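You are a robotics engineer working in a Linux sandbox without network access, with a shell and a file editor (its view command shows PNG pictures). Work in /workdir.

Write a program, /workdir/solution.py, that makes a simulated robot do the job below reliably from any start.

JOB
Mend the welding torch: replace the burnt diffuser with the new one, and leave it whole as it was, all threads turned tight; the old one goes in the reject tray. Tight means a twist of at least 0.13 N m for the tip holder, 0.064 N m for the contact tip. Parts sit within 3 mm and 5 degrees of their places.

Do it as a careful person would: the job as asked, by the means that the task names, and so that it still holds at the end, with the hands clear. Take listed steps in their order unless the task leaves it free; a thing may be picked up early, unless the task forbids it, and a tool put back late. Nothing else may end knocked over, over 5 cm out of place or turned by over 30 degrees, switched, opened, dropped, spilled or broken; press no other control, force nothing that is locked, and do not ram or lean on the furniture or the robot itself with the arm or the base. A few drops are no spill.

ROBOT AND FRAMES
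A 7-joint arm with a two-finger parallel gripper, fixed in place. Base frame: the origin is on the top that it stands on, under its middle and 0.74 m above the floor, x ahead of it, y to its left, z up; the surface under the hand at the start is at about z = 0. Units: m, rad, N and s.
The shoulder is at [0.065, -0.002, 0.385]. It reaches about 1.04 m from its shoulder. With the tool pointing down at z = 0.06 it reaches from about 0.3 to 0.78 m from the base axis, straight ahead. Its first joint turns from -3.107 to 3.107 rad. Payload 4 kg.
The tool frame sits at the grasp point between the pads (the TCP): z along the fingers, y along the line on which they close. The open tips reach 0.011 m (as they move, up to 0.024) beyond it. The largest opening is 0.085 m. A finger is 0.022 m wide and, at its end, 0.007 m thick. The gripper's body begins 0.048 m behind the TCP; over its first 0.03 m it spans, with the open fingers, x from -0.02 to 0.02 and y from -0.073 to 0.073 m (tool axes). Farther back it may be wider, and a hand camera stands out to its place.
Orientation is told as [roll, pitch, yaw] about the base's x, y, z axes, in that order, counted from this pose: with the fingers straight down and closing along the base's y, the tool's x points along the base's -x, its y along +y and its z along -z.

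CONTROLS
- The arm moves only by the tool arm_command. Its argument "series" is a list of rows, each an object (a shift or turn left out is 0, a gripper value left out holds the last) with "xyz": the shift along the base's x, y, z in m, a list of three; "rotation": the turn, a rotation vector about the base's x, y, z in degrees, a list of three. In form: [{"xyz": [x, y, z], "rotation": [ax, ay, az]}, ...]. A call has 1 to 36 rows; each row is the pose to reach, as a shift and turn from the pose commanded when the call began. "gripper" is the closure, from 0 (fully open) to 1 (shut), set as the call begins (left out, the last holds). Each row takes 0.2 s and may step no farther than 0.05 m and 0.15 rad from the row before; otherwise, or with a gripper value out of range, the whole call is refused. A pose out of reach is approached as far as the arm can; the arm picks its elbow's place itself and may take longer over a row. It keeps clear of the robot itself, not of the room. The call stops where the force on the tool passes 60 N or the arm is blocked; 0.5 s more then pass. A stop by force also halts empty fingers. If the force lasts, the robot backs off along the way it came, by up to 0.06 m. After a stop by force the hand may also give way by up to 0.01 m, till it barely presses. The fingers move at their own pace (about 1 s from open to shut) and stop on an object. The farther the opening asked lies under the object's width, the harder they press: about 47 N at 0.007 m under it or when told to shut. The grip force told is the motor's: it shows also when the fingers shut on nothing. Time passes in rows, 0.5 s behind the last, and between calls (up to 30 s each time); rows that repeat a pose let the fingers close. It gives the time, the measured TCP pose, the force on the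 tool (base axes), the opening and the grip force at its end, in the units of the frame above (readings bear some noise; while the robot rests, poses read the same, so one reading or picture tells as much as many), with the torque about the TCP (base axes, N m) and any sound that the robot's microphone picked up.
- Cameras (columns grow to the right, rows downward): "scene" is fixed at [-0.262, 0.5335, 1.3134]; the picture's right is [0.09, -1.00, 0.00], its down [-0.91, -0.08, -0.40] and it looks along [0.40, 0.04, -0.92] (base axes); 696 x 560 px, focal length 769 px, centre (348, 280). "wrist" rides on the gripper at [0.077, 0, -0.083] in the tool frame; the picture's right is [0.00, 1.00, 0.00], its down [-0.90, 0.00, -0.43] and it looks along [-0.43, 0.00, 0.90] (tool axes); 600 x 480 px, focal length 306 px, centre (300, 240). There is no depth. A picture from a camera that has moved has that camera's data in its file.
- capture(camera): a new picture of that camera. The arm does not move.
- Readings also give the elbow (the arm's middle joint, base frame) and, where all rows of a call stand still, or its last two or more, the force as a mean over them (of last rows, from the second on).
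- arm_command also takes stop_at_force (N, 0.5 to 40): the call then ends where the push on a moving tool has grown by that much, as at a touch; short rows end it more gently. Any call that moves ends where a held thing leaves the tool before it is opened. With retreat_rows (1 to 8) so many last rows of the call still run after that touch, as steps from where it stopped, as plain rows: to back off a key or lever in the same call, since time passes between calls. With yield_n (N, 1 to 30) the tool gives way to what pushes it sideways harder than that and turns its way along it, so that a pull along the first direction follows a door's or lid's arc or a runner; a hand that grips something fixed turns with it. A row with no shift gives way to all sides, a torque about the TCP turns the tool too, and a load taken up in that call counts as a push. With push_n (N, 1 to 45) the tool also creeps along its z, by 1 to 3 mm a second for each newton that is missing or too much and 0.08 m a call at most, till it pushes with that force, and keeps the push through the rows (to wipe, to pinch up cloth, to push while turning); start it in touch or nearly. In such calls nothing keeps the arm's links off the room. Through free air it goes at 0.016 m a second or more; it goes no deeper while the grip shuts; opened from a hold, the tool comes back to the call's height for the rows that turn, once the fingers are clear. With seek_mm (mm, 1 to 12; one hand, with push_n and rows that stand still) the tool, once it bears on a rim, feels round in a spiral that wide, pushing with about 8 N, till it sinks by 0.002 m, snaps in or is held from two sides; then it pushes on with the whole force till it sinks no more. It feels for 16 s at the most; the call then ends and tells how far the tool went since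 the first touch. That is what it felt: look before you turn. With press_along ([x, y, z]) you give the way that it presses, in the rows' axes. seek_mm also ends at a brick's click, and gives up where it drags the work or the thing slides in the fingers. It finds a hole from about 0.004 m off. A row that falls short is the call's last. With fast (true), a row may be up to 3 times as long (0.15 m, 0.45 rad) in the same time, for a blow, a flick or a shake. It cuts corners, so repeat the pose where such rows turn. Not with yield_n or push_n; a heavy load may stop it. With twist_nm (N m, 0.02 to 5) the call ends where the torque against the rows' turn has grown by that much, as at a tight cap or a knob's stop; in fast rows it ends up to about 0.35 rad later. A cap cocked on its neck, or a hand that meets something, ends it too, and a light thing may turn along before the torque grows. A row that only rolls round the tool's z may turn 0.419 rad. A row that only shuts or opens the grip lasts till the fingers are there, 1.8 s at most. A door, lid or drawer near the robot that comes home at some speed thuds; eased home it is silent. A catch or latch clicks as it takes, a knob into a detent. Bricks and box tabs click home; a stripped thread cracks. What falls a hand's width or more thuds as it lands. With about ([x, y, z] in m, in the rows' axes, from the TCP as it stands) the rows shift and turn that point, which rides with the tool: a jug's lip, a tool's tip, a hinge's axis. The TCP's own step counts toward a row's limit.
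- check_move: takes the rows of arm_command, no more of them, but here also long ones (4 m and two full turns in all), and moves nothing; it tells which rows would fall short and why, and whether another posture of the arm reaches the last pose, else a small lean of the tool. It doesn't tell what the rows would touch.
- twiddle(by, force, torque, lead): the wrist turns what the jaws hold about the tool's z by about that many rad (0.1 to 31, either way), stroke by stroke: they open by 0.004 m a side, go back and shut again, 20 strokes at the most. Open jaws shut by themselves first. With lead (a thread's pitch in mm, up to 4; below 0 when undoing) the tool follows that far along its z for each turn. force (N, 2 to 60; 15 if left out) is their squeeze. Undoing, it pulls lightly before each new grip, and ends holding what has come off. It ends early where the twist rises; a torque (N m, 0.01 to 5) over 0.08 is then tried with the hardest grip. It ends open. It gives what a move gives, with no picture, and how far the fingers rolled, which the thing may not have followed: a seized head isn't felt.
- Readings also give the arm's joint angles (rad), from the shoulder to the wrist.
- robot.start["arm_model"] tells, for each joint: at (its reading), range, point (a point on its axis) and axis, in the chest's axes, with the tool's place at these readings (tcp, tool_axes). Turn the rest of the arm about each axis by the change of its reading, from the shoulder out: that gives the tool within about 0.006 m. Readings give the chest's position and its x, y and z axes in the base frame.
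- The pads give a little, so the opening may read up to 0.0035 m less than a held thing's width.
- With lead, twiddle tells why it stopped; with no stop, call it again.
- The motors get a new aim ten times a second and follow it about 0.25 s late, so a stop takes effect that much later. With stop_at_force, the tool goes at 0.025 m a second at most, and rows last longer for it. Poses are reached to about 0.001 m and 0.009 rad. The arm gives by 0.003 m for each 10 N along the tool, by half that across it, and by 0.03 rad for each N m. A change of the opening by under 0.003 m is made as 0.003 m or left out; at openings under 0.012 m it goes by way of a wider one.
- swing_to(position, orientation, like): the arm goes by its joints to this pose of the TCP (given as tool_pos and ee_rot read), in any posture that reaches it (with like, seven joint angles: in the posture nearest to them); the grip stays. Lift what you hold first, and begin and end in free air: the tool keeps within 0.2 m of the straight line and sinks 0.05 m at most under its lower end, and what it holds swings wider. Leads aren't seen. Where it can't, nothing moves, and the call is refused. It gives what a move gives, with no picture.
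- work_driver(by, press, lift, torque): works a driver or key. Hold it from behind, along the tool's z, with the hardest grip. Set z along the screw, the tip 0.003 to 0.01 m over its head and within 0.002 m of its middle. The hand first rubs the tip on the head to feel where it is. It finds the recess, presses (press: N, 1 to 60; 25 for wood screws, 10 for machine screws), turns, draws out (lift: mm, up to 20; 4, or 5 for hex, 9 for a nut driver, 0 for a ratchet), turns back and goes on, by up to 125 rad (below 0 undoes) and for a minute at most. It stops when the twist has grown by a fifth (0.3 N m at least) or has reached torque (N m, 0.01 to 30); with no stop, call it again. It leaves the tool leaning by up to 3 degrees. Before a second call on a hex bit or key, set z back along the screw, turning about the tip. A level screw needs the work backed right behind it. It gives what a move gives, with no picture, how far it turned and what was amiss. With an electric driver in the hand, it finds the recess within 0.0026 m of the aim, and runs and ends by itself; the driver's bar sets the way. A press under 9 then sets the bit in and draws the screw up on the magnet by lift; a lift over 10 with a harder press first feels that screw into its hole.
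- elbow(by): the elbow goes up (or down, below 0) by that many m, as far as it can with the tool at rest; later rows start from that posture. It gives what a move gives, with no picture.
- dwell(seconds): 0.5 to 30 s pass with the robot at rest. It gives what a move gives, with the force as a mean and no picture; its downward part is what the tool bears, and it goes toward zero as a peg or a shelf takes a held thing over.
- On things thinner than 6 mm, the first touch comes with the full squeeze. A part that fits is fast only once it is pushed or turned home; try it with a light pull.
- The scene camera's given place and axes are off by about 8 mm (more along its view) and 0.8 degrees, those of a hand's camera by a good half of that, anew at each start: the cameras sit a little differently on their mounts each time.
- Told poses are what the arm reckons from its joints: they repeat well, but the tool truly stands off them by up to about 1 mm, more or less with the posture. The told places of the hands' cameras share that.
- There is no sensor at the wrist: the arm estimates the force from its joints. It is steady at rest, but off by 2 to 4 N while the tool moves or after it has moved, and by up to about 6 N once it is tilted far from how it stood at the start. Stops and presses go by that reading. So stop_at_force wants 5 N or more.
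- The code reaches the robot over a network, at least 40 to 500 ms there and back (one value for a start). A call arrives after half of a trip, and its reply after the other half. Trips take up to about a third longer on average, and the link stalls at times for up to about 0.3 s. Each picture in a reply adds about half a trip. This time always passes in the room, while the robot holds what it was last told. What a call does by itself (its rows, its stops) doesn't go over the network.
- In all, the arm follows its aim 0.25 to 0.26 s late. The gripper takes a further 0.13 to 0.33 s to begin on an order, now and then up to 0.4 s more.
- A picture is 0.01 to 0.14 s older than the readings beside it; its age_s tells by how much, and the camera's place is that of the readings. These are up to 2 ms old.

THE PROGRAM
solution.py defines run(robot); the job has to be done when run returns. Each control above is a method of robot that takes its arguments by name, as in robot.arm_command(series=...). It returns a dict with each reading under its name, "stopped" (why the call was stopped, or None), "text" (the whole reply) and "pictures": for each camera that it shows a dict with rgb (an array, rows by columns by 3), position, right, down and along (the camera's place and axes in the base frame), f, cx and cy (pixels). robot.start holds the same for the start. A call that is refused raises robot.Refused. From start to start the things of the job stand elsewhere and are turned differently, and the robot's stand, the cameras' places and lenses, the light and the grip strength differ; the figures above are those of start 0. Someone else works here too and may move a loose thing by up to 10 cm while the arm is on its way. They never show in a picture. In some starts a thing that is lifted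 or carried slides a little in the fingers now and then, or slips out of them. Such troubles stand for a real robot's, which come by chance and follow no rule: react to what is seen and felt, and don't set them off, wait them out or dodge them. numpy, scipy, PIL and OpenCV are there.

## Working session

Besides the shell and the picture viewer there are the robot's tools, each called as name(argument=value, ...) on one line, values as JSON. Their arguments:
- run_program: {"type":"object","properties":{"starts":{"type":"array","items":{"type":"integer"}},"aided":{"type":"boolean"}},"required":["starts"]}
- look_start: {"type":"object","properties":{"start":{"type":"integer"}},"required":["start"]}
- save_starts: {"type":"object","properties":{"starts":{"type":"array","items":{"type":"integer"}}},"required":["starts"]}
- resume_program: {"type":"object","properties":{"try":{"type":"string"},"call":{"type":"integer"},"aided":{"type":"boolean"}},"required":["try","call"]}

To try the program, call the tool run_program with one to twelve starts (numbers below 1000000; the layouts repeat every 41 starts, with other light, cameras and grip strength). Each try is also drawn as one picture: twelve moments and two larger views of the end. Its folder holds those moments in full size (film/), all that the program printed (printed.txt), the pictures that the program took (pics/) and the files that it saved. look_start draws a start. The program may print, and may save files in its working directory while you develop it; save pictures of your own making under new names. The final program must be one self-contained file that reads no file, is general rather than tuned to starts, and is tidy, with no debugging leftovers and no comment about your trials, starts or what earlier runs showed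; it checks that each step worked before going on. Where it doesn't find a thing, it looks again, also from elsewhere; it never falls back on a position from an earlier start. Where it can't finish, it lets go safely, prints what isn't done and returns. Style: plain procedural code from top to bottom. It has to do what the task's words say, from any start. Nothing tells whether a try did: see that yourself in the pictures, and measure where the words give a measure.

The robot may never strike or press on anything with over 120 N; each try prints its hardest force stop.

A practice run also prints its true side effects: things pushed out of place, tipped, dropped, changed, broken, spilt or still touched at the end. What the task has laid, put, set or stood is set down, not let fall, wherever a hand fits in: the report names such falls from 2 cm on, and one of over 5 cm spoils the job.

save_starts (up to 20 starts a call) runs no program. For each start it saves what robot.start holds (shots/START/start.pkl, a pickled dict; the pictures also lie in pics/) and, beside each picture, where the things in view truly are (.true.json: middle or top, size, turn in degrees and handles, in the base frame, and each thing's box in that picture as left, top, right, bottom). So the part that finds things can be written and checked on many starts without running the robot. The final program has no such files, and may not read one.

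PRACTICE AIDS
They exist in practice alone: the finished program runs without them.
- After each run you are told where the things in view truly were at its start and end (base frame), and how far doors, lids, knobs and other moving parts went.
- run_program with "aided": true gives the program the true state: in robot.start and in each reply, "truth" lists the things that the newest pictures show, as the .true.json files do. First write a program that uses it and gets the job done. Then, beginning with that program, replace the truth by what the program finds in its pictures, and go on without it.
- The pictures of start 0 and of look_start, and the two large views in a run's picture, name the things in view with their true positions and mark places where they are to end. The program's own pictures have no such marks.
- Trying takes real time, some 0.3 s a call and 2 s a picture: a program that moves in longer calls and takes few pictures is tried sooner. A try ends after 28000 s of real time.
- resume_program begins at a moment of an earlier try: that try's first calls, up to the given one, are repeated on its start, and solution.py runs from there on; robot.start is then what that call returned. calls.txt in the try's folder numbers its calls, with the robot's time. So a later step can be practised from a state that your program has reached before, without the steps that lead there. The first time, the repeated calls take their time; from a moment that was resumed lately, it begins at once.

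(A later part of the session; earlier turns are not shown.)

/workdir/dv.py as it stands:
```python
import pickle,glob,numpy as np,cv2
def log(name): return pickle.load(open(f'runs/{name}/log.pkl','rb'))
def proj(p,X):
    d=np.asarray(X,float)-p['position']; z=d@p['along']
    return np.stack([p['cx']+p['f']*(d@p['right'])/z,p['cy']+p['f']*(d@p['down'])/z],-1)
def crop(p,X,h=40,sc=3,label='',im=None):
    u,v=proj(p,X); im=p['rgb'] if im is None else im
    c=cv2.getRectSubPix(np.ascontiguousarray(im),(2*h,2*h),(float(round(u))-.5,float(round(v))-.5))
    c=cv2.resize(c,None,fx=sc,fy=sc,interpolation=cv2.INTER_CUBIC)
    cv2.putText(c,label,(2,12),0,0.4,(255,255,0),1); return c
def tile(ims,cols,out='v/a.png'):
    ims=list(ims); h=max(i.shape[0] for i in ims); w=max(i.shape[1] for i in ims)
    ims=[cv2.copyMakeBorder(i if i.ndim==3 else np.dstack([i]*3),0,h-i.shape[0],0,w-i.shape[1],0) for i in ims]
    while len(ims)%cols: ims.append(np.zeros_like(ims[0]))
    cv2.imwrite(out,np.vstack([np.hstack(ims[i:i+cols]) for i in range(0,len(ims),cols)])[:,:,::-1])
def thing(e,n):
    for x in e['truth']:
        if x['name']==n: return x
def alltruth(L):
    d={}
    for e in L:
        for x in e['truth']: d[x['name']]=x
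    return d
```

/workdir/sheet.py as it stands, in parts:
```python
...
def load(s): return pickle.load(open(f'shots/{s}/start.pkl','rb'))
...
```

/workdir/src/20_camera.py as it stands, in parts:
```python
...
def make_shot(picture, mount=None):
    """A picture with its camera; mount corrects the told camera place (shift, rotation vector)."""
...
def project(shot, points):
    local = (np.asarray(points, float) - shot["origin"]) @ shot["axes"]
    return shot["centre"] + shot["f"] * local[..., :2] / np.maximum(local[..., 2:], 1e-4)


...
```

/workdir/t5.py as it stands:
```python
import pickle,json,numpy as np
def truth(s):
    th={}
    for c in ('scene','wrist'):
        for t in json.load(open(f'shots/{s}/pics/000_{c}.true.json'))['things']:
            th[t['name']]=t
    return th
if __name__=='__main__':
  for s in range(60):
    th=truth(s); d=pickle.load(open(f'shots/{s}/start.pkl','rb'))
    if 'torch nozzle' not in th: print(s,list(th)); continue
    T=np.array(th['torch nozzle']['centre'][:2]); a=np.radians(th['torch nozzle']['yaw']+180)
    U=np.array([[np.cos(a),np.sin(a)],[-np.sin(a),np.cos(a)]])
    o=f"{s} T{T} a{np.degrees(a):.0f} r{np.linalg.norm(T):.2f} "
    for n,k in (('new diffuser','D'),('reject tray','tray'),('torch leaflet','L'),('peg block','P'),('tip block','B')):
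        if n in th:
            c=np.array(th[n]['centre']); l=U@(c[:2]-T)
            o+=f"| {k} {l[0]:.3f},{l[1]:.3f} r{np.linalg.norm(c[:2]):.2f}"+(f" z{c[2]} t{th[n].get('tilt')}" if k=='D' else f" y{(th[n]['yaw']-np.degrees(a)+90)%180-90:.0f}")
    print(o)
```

View /workdir/v/a.png

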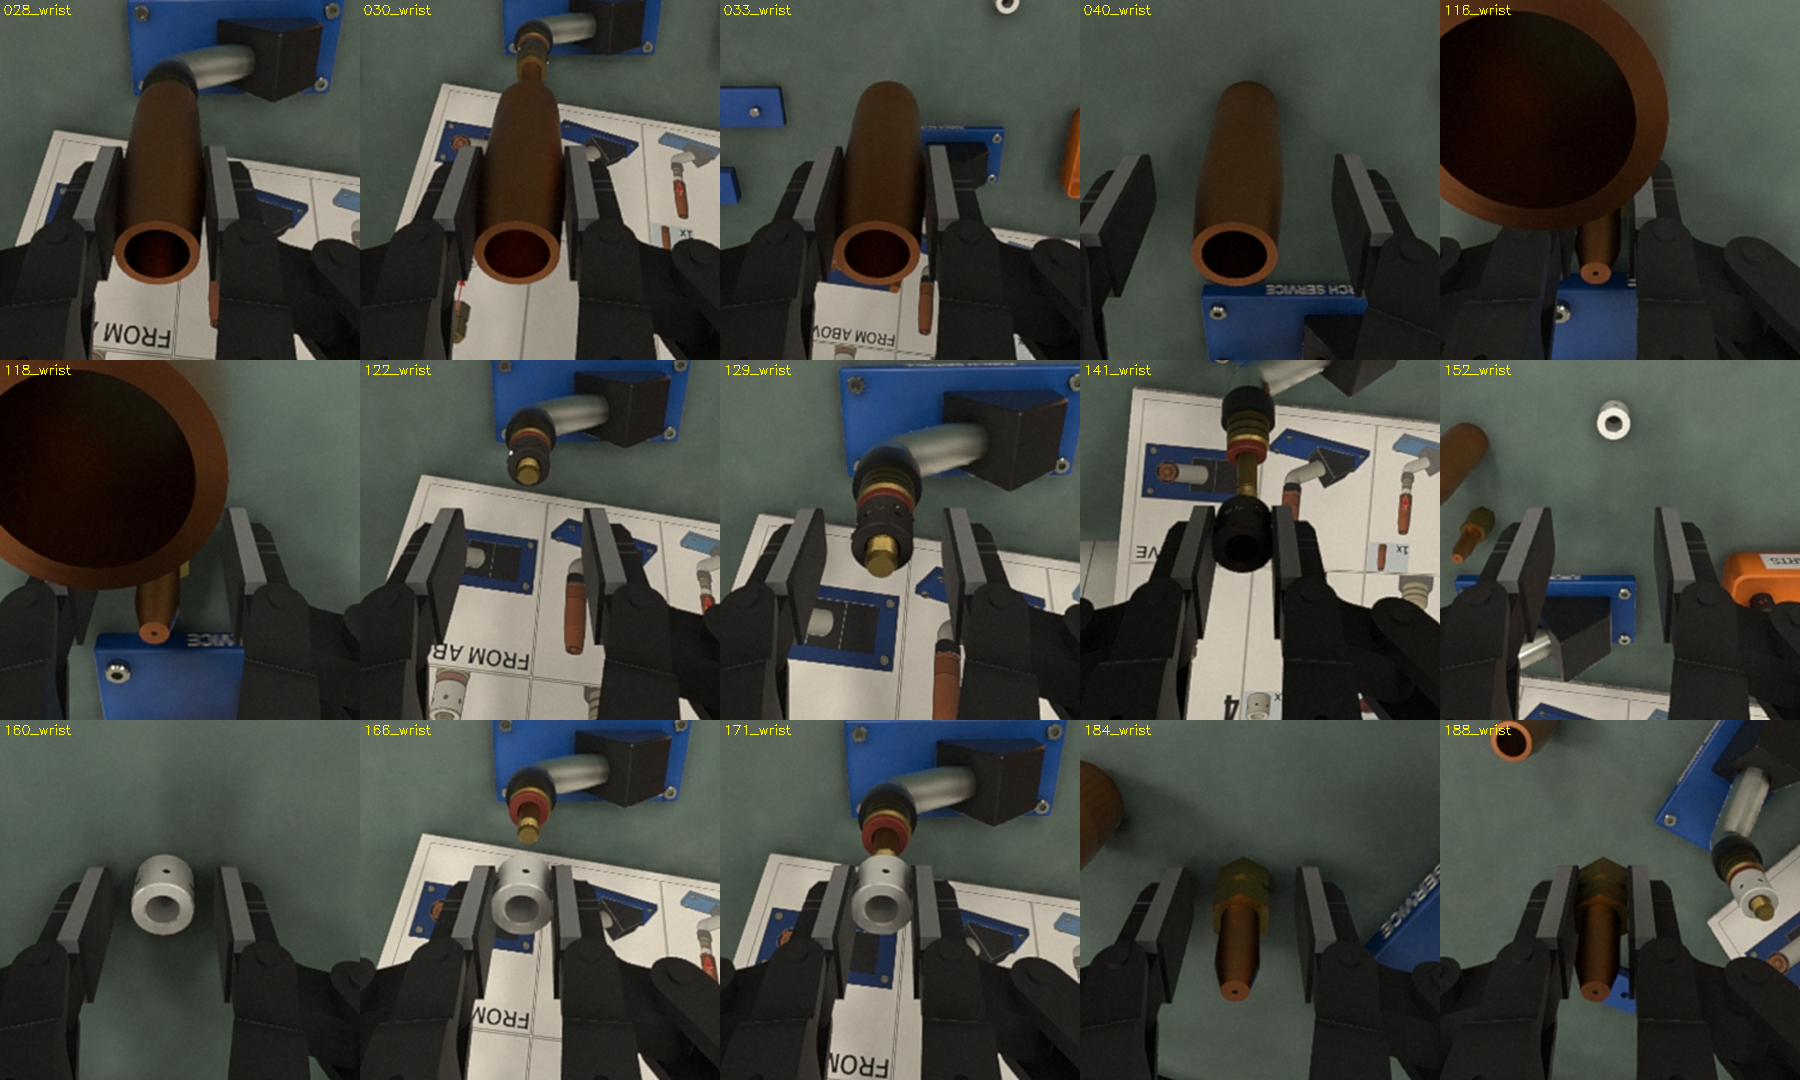

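```bash
cd /workdir && cat > src/10_shapes.py <<'EOF'

# ---------------------------------------------------------------- shapes and clearance

def wrap(angle):
    return (angle + np.pi) % (2 * np.pi) - np.pi


def turned(heading, lean=0.0):
    """Axes turned by heading about the vertical, then leant about their own y."""
    return Rotation.from_euler("ZY", [heading, lean]).as_matrix()


def tool_axes(pose):
    """The tool's axes at a pose: x, y, z, the heading of the camera's side, the hand's lean to that side."""
    return turned(pose[3], pose[4]) * [1, -1, -1]


def lattice(xs, ys, zs, step):
    """Points through a block, given by its three ranges."""
    ticks = [np.linspace(low, high, int(np.ceil(abs(high - low) / step)) + 1) for low, high in (xs, ys, zs)]
    return np.stack(np.meshgrid(*ticks), -1).reshape(-1, 3)


def outline(xs, ys, z, step=0.012):
    """Points round a level rectangle."""
    sides = [(xs, (y, y)) for y in ys] + [((x, x), ys) for x in xs]
    return np.vstack([lattice(along_x, along_y, (z, z), step) for along_x, along_y in sides])


def circle(radius, z, count=16):
    angles = np.arange(count) * 2 * np.pi / count
    return np.stack([radius * np.cos(angles), radius * np.sin(angles), 0 * angles + z], -1)


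def finger_points(opening):
    """Points on the links of the finger at the tool's +y, link by link."""
    inner = opening / 2
    end = FINGER_END - 0.0125 * (opening / FULL_OPENING) ** 2.5
    return [lattice((-0.011, 0.011), (inner, inner + 0.008), (end - 0.038, end), 0.006),
            lattice((-0.014, 0.014), (inner + 0.004, inner + 0.02), (end - 0.05, end - 0.03), 0.01),
            lattice((-0.02, 0.02), (inner + 0.004, inner + 0.032), (-0.048, end - 0.05), 0.01),
            lattice((-0.02, 0.02), (0, 0.064 + 0.1 * opening), (-0.095, -0.048), 0.014)]


def hand_points(opening):
    """Points on the fingers, the palm, the wrist and the camera, in the tool's axes."""
    finger = np.vstack(finger_points(opening))
    palm = [circle(0.04 if z > -0.13 else 0.048, z, 20) for z in np.arange(-0.078, -0.34, -0.02)]
    camera = lattice((0.055, 0.1), (-0.022, 0.022), (-0.125, -0.072), 0.016)
    return np.vstack([finger, finger * [1, -1, 1], camera] + palm)


def solid(place, xs, ys, zs, rounding=0.0, lean=0.0):
    """A block with rounded edges, given by its ranges about a place (x, y, heading)."""
    low, high = np.array([xs, ys, zs], float).T
    axes = turned(place[2], lean)
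    return np.array([place[0], place[1], 0.0]) + axes @ (low + high) / 2, axes, (high - low) / 2, rounding


def distance(points, solids):
    """Each point's distance from the nearest solid; below zero inside one."""
    nearest = np.full(np.shape(points)[:-1], 1.0)
    for centre, axes, half, rounding in solids:
        beyond = np.abs((points - centre) @ axes) - half
        apart = np.linalg.norm(np.maximum(beyond, 0), axis=-1) + np.minimum(beyond.max(-1), 0)
        nearest = np.minimum(nearest, apart - rounding)
    return nearest


def clearance(poses, points, solids):
    """The least distance between the solids and points that ride with the tool through these poses."""
    return distance(np.array([pose[:3] + points @ tool_axes(pose).T for pose in poses]), solids).min()


def in_reach(pose):
    """Whether the arm, elbow up, takes this pose with room left in its elbow and wrist."""
    along = tool_axes(pose)[:, 2]
    to_wrist = pose[:3] - WRIST_TO_TCP * along - SHOULDER
    span = np.linalg.norm(to_wrist)
    if not 0.26 < span < 0.715:
        return False
    rise = np.arcsin(to_wrist[2] / span) - np.arccos((span ** 2 + FOREARM ** 2 - UPPER_ARM ** 2) / (2 * span * FOREARM))
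    forearm = turned(np.arctan2(to_wrist[1], to_wrist[0]), -rise)[:, 0]
    return forearm @ along > np.cos(1.95)

EOF
cat > src/00_head.py <<'EOF'
import numpy as np
import cv2
from scipy.optimize import least_squares, minimize
from scipy.spatial.transform import Rotation

# The arm and the hand (m).
SHOULDER = np.array([0.06, 0.0, 0.385])
UPPER_ARM, FOREARM, WRIST_TO_TCP = 0.42, 0.314, 0.31
FULL_OPENING, FINGER_END = 0.085, 0.0235

EOF
cat > t6.py <<'EOF'
from dv import *
exec(''.join(open(f).read() for f in sorted(glob.glob('src/[0-4]*.py'))))
ims=[]
def ov(pic,r,crop_=True):
    sh=make_shot(pic); R=Rotation.from_euler('xyz',r['ee_rot']).as_matrix()@np.diag([-1,1,-1.])
    P=np.array(r['tool_pos'])+hand_points(r['grip_width'])@R.T
    im=cv2.resize(pic['rgb'],None,fx=2,fy=2,interpolation=cv2.INTER_CUBIC)
    im=(255*(im/255.)**0.6).astype(np.uint8)
    for u,v in project(sh,P): 
        if abs(u)<2000 and abs(v)<2000: cv2.circle(im,(int(2*u),int(2*v)),1,(255,0,0),-1)
    if crop_:
        u,v=project(sh,np.array(r['tool_pos'])+[0,0,0.1])*2
        return cv2.getRectSubPix(im,(600,480),(float(u),float(v)))
    return cv2.resize(im,(600,480),interpolation=cv2.INTER_AREA)
for s in (10,27,0,25):
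    e=log(f'014_start{s}')[1]; ims.append(ov(e['pic'],e['r']))
for s in (6,):
    d=pickle.load(open(f'shots/{s}/start.pkl','rb')); ims.append(ov(d['pictures']['scene'],d)); ims.append(ov(d['pictures']['wrist'],d,False))
tile(ims,3)
EOF
python t6.py
```

```text
(no output)
```

View /workdir/v/a.png

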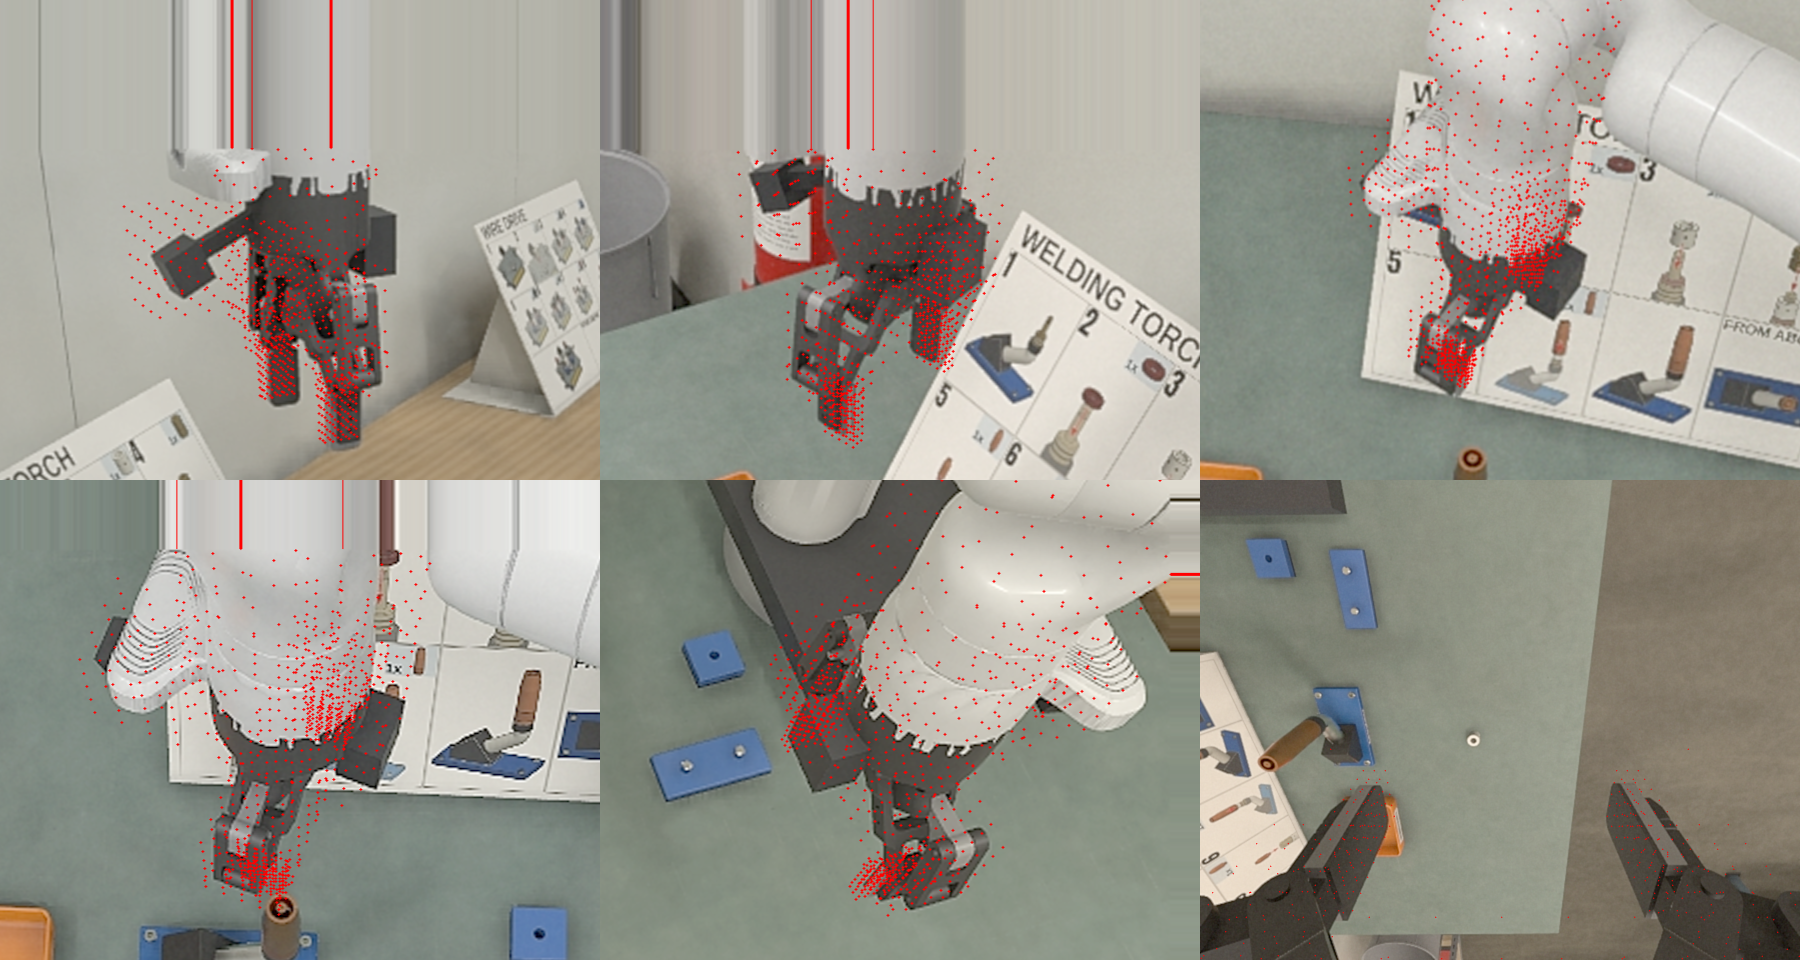

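```bash
cd /workdir && python - <<'EOF'
s=open('src/10_shapes.py').read()
old=s[s.index('def hand_points'):s.index('def solid(')]
new='''def hand_points(opening):
    """Points on the fingers, the palm, the wrist and what they carry, in the tool's axes."""
    finger = np.vstack(finger_points(opening))
    palm = [circle(0.04 if z > -0.13 else 0.048, z, 20) for z in np.arange(-0.078, -0.34, -0.02)]
    fittings = [lattice((0.06, 0.1), (-0.02, 0.02), (-0.112, -0.072), 0.014),
                lattice((0.04, 0.06), (-0.01, 0.01), (-0.125, -0.095), 0.014),
                lattice((0.05, 0.09), (-0.046, 0.046), (-0.19, -0.135), 0.03),
                lattice((-0.065, -0.04), (-0.034, 0.034), (-0.135, -0.08), 0.016)]
    return np.vstack([finger, finger * [1, -1, 1]] + palm + fittings)


'''
open('src/10_shapes.py','w').write(s.replace(old,new))
EOF
cat > src/20_camera.py <<'EOF'
# ---------------------------------------------------------------- camera geometry

def make_shot(picture, mount=np.zeros(6), hand=()):
    """A picture with its camera, whose told place mount corrects; hand lists point sets that block the view."""
    left, _, right = np.linalg.svd(np.array([picture["right"], picture["down"], picture["along"]], float).T)
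    shot = {"rgb": np.asarray(picture["rgb"], np.float32), "f": picture["f"],
            "centre": np.array([picture["cx"] - 0.5, picture["cy"] - 0.5]),
            "told": (np.array(picture["position"], float), left @ right), "hand": hand}
    return remounted(shot, mount)


def remounted(shot, mount):
    """The shot with its camera shifted and turned (a rotation vector) from its told place."""
    origin, axes = shot["told"]
    return {**shot, "origin": origin + axes @ mount[:3], "axes": axes @ Rotation.from_rotvec(mount[3:]).as_matrix()}


def project(shot, points):
    local = (np.asarray(points, float) - shot["origin"]) @ shot["axes"]
    return shot["centre"] + shot["f"] * local[..., :2] / np.maximum(local[..., 2:], 1e-4)


def sample(image, pixels):
    """The image's values at these pixels, interpolated; zero outside it."""
    grid = np.clip(pixels, -1e4, 1e4).astype(np.float32)
    flat = grid.reshape(-1, grid.shape[-2], 2)
    return cv2.remap(image, flat[..., 0], flat[..., 1], cv2.INTER_LINEAR).reshape(grid.shape[:-1])


def level_grid(centre, half, step):
    """Points of a level square about the centre, indexed [x, y]."""
    ticks = np.arange(-round(half / step), round(half / step) + 1) * step
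    x, y = np.meshgrid(ticks, ticks, indexing="ij")
    return np.asarray(centre, float) + np.stack([x, y, 0 * x], -1)


def crossing(sightings):
    """The point nearest to the rays of these (shot, point) sightings, and how far the worst ray misses it."""
    rays = [(shot["origin"], (point - shot["origin"]) / np.linalg.norm(point - shot["origin"])) for shot, point in sightings]
    across = [np.eye(3) - np.outer(way, way) for _, way in rays]
    point = np.linalg.lstsq(sum(across), sum(a @ origin for a, (origin, _) in zip(across, rays)), rcond=None)[0]
    return point, max(np.linalg.norm(a @ (point - origin)) for a, (origin, _) in zip(across, rays))

EOF
cat > src/40_colours.py <<'EOF'
# ---------------------------------------------------------------- things, found by their colours

def colours(shot):
    """Masks of the colours that matter, judged against the bench's own colour in this picture."""
    if "masks" not in shot:
        rgb = cv2.GaussianBlur(shot["rgb"], (0, 0), 0.7)
        r, g, b = np.moveaxis(rgb[::4, ::4], -1, 0)
        benchlike = (g > 1.02 * r) & (g < 1.45 * r) & (g > 0.98 * b) & (g < 1.35 * b) & (g > 45) & (g < 160)
        bench = np.median(rgb[::4, ::4][benchlike], 0) if benchlike.sum() > 200 else np.float32([85, 97, 87])
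        r, g, b = np.moveaxis((rgb + 4) / (bench + 4), -1, 0)
        light, warm, cold = (r + g + b) / 3, np.log(r / np.sqrt(g * b)), np.log(b / np.sqrt(r * g))
        seen = np.ones(light.shape, np.uint8)
        for points in shot["hand"]:
            cv2.fillConvexPoly(seen, cv2.convexHull(np.int32(np.clip(project(shot, points), -3e3, 3e3))), 0)
        masks = {
            "seen": seen,
            "bench": (np.abs(warm) < 0.11) & (np.abs(cold) < 0.09) & (light > 0.5) & (light < 1.42),
            "blue": (cold > 0.3) & (warm < -0.1),
            "orange": (warm > 0.6) & (r > 0.95),
            "metal": (cold < -0.28) & (warm > 0.2),
            "white": (light > 1.33) & (np.abs(warm - 0.08) < 0.2) & (np.abs(cold) < 0.2),
            "black": (light < 0.62) & (np.abs(warm - 0.1) < 0.25) & (np.abs(cold) < 0.2),
        }
        shot["masks"] = {name: np.float32(mask * seen) for name, mask in masks.items()}
    return shot["masks"]


def agreement(shots, clues, places):
    """How well the clues (colour, weight, points) hold at each place (x, y, heading): 1 at best."""
    scores = []
    for batch in np.array_split(places, 1 + len(places) // 5000):
        cos, sin, score = np.cos(batch[:, 2:]), np.sin(batch[:, 2:]), 0
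        for colour, weight, (x, y, z) in ((colour, weight, points.T) for colour, weight, points in clues):
            points = np.stack([batch[:, :1] + cos * x - sin * y, batch[:, 1:2] + sin * x + cos * y, 0 * cos + z], -1)
            views = [(colours(shot), project(shot, points)) for shot in shots]
            hits, seen = (sum(sample(masks[name], pixels) for masks, pixels in views) for name in (colour, "seen"))
            score = score + weight * (hits / np.maximum(seen, 1)).mean(1)
        scores.append(score)
    return np.concatenate(scores) / sum(max(weight, 0) for _, weight, _ in clues)


def fit_clues(shots, clues, centre, reach, step=0.01):
    """The place within reach of the centre where the clues hold best, and their agreement there.

    The first clue has to hold at any heading."""
    spots = level_grid([centre[0], centre[1], 0], reach, step).reshape(-1, 3)
    spots = spots[agreement(shots, clues[:1], spots) > 0.45]
    if not len(spots):
        return np.array([centre[0], centre[1], 0.0]), 0.0
    places = (spots[:, None] + np.arange(-12, 12)[:, None] * [0, 0, np.pi / 12]).reshape(-1, 3)
    best = places[np.argmax(agreement(shots, clues, places))]
    for scale in (1.0, 0.5, 0.25):
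        places = best + scale * lattice((-1, 1), (-1, 1), (-1, 1), 0.34) * [step, step, 0.2]
        scores = agreement(shots, clues, places)
        best = places[scores > scores.max() - 0.01].mean(0)
    return best, float(scores.max())

EOF
cat > src/45_things.py <<'EOF'
def slab_clues(colour, xs, ys, top):
    """Clues for a low rectangular thing of one colour that stands free on the bench."""
    inner, outer = np.array([0.003, -0.003]), np.array([-0.006, 0.006])
    return [(colour, 1.0, outline(xs + inner, ys + inner, top)), (colour, -1.0, outline(xs + outer, ys + outer, top)),
            ("bench", 0.5, outline(xs + 3 * outer, ys + 3 * outer, 0.0))]


def on_sheet(points):
    """Points given as (0, along the foot, up the leaflet), in the leaflet's own axes."""
    return points @ turned(0.0, SHEET_LEAN).T + [SHEET_FOOT, 0, 0]


SHEET_LEAN, SHEET_FOOT = np.radians(30), -0.02
THINGS = {
    "torch": {
        "clues": [("metal", 1.0, lattice((0, 0), (0, 0), (0.1, 0.165), 0.008)),
                  ("black", 0.5, lattice((0.045, 0.09), (-0.012, 0.012), (0.026, 0.026), 0.012))]
                 + slab_clues("blue", (-0.03, 0.114), (-0.035, 0.035), 0.01),
        "solids": [((-0.03, 0.114), (-0.035, 0.035), (-0.01, 0.01)), ((0.03, 0.095), (-0.021, 0.021), (0, 0.053)),
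                   ((-0.043, 0.005), (0, 0), (0.057, 0.057), 0.013, 0.62), ((0, 0), (0, 0), (0.075, 0.1), 0.015),
                   ((0, 0), (0, 0), (0.1, 0.134), 0.005)]},
    "tray": {
        "clues": [("orange", 0.5, circle(0.02, 0.006))] + slab_clues("orange", (-0.065, 0.065), (-0.05, 0.05), 0.03),
        "solids": [((-0.065, 0.065), (y, y), (0, 0.027), 0.004) for y in (-0.048, 0.048)]
                  + [((x, x), (-0.05, 0.05), (0, 0.027), 0.004) for x in (-0.063, 0.063)]},
    "peg block": {
        "clues": [("blue", 0.5, circle(0.01, 0.01))] + slab_clues("blue", (-0.05, 0.05), (-0.022, 0.022), 0.01),
        "solids": [((-0.05, 0.05), (-0.022, 0.022), (-0.01, 0.01))]
                  + [((x, x), (0, 0), (0, 0.018), 0.005) for x in (-0.025, 0.025)]},
    "tip block": {
        "clues": [("blue", 0.5, circle(0.013, 0.014))] + slab_clues("blue", (-0.022, 0.022), (-0.022, 0.022), 0.014),
        "solids": [((-0.022, 0.022), (-0.022, 0.022), (-0.01, 0.014))]},
    "leaflet": {
        "clues": [("white", 0.2, on_sheet(lattice((0, 0), (-0.01, 0.01), (0.03, 0.05), 0.01))),
                  ("white", 1.0, on_sheet(lattice((0, 0), (-0.2, 0.2), (0.006, 0.006), 0.02))),
                  ("white", 1.0, on_sheet(lattice((0, 0), (-0.2, 0.2), (0.02, 0.14), 0.4 / 1.5)
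                                          + lattice((0, 0), (0, 0), (0, 0), 1))),
                  ("bench", 1.0, lattice((SHEET_FOOT - 0.012,) * 2, (-0.2, 0.2), (0, 0), 0.02))],
        "solids": []},
}
EOF
python - <<'EOF'
s=open('/workdir/src/45_things.py').read()
old=s[s.index('    "leaflet": {'):]
new='''    "leaflet": {
        "clues": [("white", 0.2, on_sheet((-0.01, 0.01), (0.03, 0.05))),
                  ("white", 1.0, on_sheet((-0.2, 0.2), (0.007, 0.007))),
                  ("bench", 1.0, lattice((-0.034, -0.034), (-0.2, 0.2), (0, 0), 0.02))]
                 + [("white", weight, on_sheet((y, y), (0.01, 0.2)))
                    for y, weight in ((-0.222, -0.3), (-0.203, 0.4), (0.203, 0.4), (0.222, -0.3))],
        "solids": [((-0.018, 0.13), (-0.212, 0.212), (-0.012, 0.3), 0.0, SHEET_LEAN)]},
}

'''
s=s.replace(old,new)
old=s[s.index('def on_sheet'):s.index('THINGS')]
s=s.replace(old,'''def on_sheet(along, up):
    """Points on the leaflet's leaning face, by their ranges along its foot and up its slope."""
    return lattice((0, 0), along, up, 0.02) @ turned(0.0, SHEET_LEAN).T - [0.02, 0, 0]


SHEET_LEAN = np.radians(30)
''')
open('/workdir/src/45_things.py','w').write(s)
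EOF
cat > t7.py <<'EOF'
from dv import *
import time
from t5 import truth
exec(''.join(open(f).read() for f in sorted(glob.glob('src/[0-4]*.py'))))
for s in range(60):
    d=pickle.load(open(f'shots/{s}/start.pkl','rb')); th=truth(s); t=time.time()
    sh=[make_shot(d['pictures']['scene'])]
    p,sc=fit_clues(sh,THINGS['torch']['clues'],(0.1,0),0.8)
    T=np.array(th['torch nozzle']['centre'][:2]); a=np.radians(th['torch nozzle']['yaw']+180)
    print(f"{s}: {sc:.2f} {np.linalg.norm(p[:2]-T)*1e3:.0f}mm {np.degrees(wrap(p[2]-a)):.0f}d",end=' | ' if s%5<4 else f' {time.time()-t:.1f}s\n')
EOF
python t7.py
```

```text
0: 0.88 18mm -1d | 1: 0.92 4mm -1d | 2: 0.92 23mm 0d | 3: 0.96 23mm -0d | 4: 0.93 10mm 0d 0.1s
5: 0.96 9mm 0d | 6: 0.90 12mm -2d | 7: 0.92 5mm -1d | 8: 0.90 15mm -1d | 9: 0.95 11mm 0d 0.1s
10: 0.87 11mm 0d | 11: 0.88 2mm -1d | 12: 0.91 12mm -0d | 13: 0.91 3mm -0d | 14: 0.95 13mm -1d 0.1s
15: 0.89 12mm -0d | 16: 0.86 6mm -2d | 17: 0.92 11mm -0d | 18: 0.86 5mm -1d | 19: 0.89 30mm -0d 0.1s
20: 0.87 9mm -0d | 21: 0.88 16mm -0d | 22: 0.91 9mm -1d | 23: 0.90 12mm 0d | 24: 0.92 21mm -0d 0.1s
25: 0.95 14mm 1d | 26: 0.92 3mm -1d | 27: 0.88 9mm -1d | 28: 0.92 18mm -0d | 29: 0.93 24mm 0d 0.1s
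30: 0.95 8mm -0d | 31: 0.87 11mm -1d | 32: 0.92 6mm -0d | 33: 0.92 11mm -0d | 34: 0.91 4mm 1d 0.4s
35: 0.95 10mm -0d | 36: 0.86 5mm -1d | 37: 0.72 7mm 91d | 38: 0.89 17mm 0d | 39: 0.95 10mm -0d 0.1s
40: 0.87 27mm -0d | 41: 0.93 26mm -1d | 42: 0.95 9mm -1d | 43: 0.92 8mm 1d | 44: 0.95 12mm 1d 0.1s
45: 0.88 17mm 1d | 46: 0.92 9mm -0d | 47: 0.93 9mm -1d | 48: 0.95 17mm 1d | 49: 0.91 13mm 1d 0.1s
50: 0.94 16mm 0d | 51: 0.96 9mm -0d | 52: 0.92 7mm -1d | 53: 0.84 13mm 1d | 54: 0.92 3mm 0d 0.1s
55: 0.94 14mm -0d | 56: 0.92 12mm -1d | 57: 0.88 25mm -1d | 58: 0.95 8mm 0d | 59: 0.93 20mm -1d 0.1s
```

```bash
cd /workdir && cat >> dv.py <<'EOF'
def source(pat='src/[0-4]*.py'): return ''.join(open(f).read() for f in sorted(glob.glob(pat)))
EOF
cat > t8.py <<'EOF'
from dv import *
import time
exec(source())
M=pickle.load(open('mounts014.pkl','rb'))
def shot(e,s):
    r=e['r']; R=Rotation.from_euler('xyz',r['ee_rot']).as_matrix()@np.diag([-1,1,-1.])
    hand=[np.array(r['tool_pos'])+(p*[1,k,1])@R.T for p in finger_points(r['grip_width']) for k in (1,-1)]
    return make_shot(e['pic'],M[s],hand)
N={'torch':'torch nozzle','tray':'reject tray','peg block':'peg block','tip block':'tip block','leaflet':'torch leaflet'}
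if __name__=='__main__':
  for s in M:
    L=log(f'014_start{s}'); tr=alltruth(L); T=tr['torch nozzle']['centre']; t=time.time()
    sh=[shot(L[i],s) for i in (0,5,6)]
    o=f'{s}:'
    for n,k in N.items():
        p,sc=fit_clues(sh,THINGS[n]['clues'],T,0.45)
        o+=f' | {n} {sc:.2f}'
        if k in tr:
            c=np.array(tr[k]['centre'][:2]); a=np.radians(tr[k]['yaw'])
            l=turned(p[2])[:2,:2].T@(c-p[:2])
            o+=f' {l[0]*1e3:.0f},{l[1]*1e3:.0f} {(np.degrees(p[2]-a)+45)%90-45:.0f}d'
    print(o,f'{time.time()-t:.1f}s')
EOF
python t8.py
```

```text
0: | torch 0.90 -1,-1 0d | tray 0.75 -4,3 -0d | peg block 1.00 1,0 -0d | tip block 1.00 -0,3 -1d | leaflet 0.92 75,5 1d 1.0s
12: | torch 0.91 -2,1 1d | tray 0.89 -3,1 0d | peg block 1.00 2,0 -0d | tip block 1.00 4,1 -1d | leaflet 0.98 77,1 1d 1.0s
21: | torch 0.91 -1,1 1d | tray 0.89 -4,1 1d | peg block 1.00 1,0 -0d | tip block 1.00 2,1 -0d | leaflet 0.87 75,1 -0d 0.9s
62: | torch 0.91 1,3 1d | tray 0.84 -8,-1 0d | peg block 1.00 0,-1 -0d | tip block 1.00 1,-1 -0d | leaflet 0.92 73,-1 -1d 0.8s
34: | torch 0.89 -1,0 -0d | tray 0.88 7,0 0d | peg block 1.00 1,-0 -0d | tip block 1.00 0,-3 0d | leaflet 0.91 75,0 -0d 0.8s
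39: | torch 0.91 -1,1 1d | tray 0.88 -5,1 1d | peg block 0.96 -2,0 -1d | tip block 1.00 3,1 -1d | leaflet 0.96 75,-2 -1d 1.0s
4: | torch 0.89 -1,1 1d | tray 0.84 -5,1 0d | peg block 1.00 2,0 -0d | tip block 1.00 3,1 -1d | leaflet 0.95 75,-2 -1d 0.7s
32: | torch 0.92 -1,-0 0d | tray 0.89 -5,2 1d | peg block 1.00 2,-1 -0d | tip block 1.00 3,1 -1d | leaflet 1.00 75,-2 -0d 0.9s
27: | torch 0.91 -0,1 1d | tray 0.86 -6,0 0d | peg block 1.00 1,-1 -0d | tip block 1.00 3,0 -0d | leaflet 0.86 70,5 1d 0.8s
10: | torch 0.90 4,1 1d | tray 0.65 -10,-0 1d | peg block 1.00 -1,-0 -0d | tip block 0.99 -0,0 -1d | leaflet 0.92 73,5 -1d 0.7s
25: | torch 0.93 -1,1 1d | tray 0.90 -5,1 0d | peg block 1.00 2,-2 0d | tip block 1.00 4,-1 0d | leaflet 0.97 72,3 -1d 0.9s
38: | torch 0.91 0,-0 0d | tray 0.88 -6,1 0d | peg block 1.00 1,0 -0d | tip block 1.00 2,1 -1d | leaflet 0.96 77,-1 0d 0.8s
```

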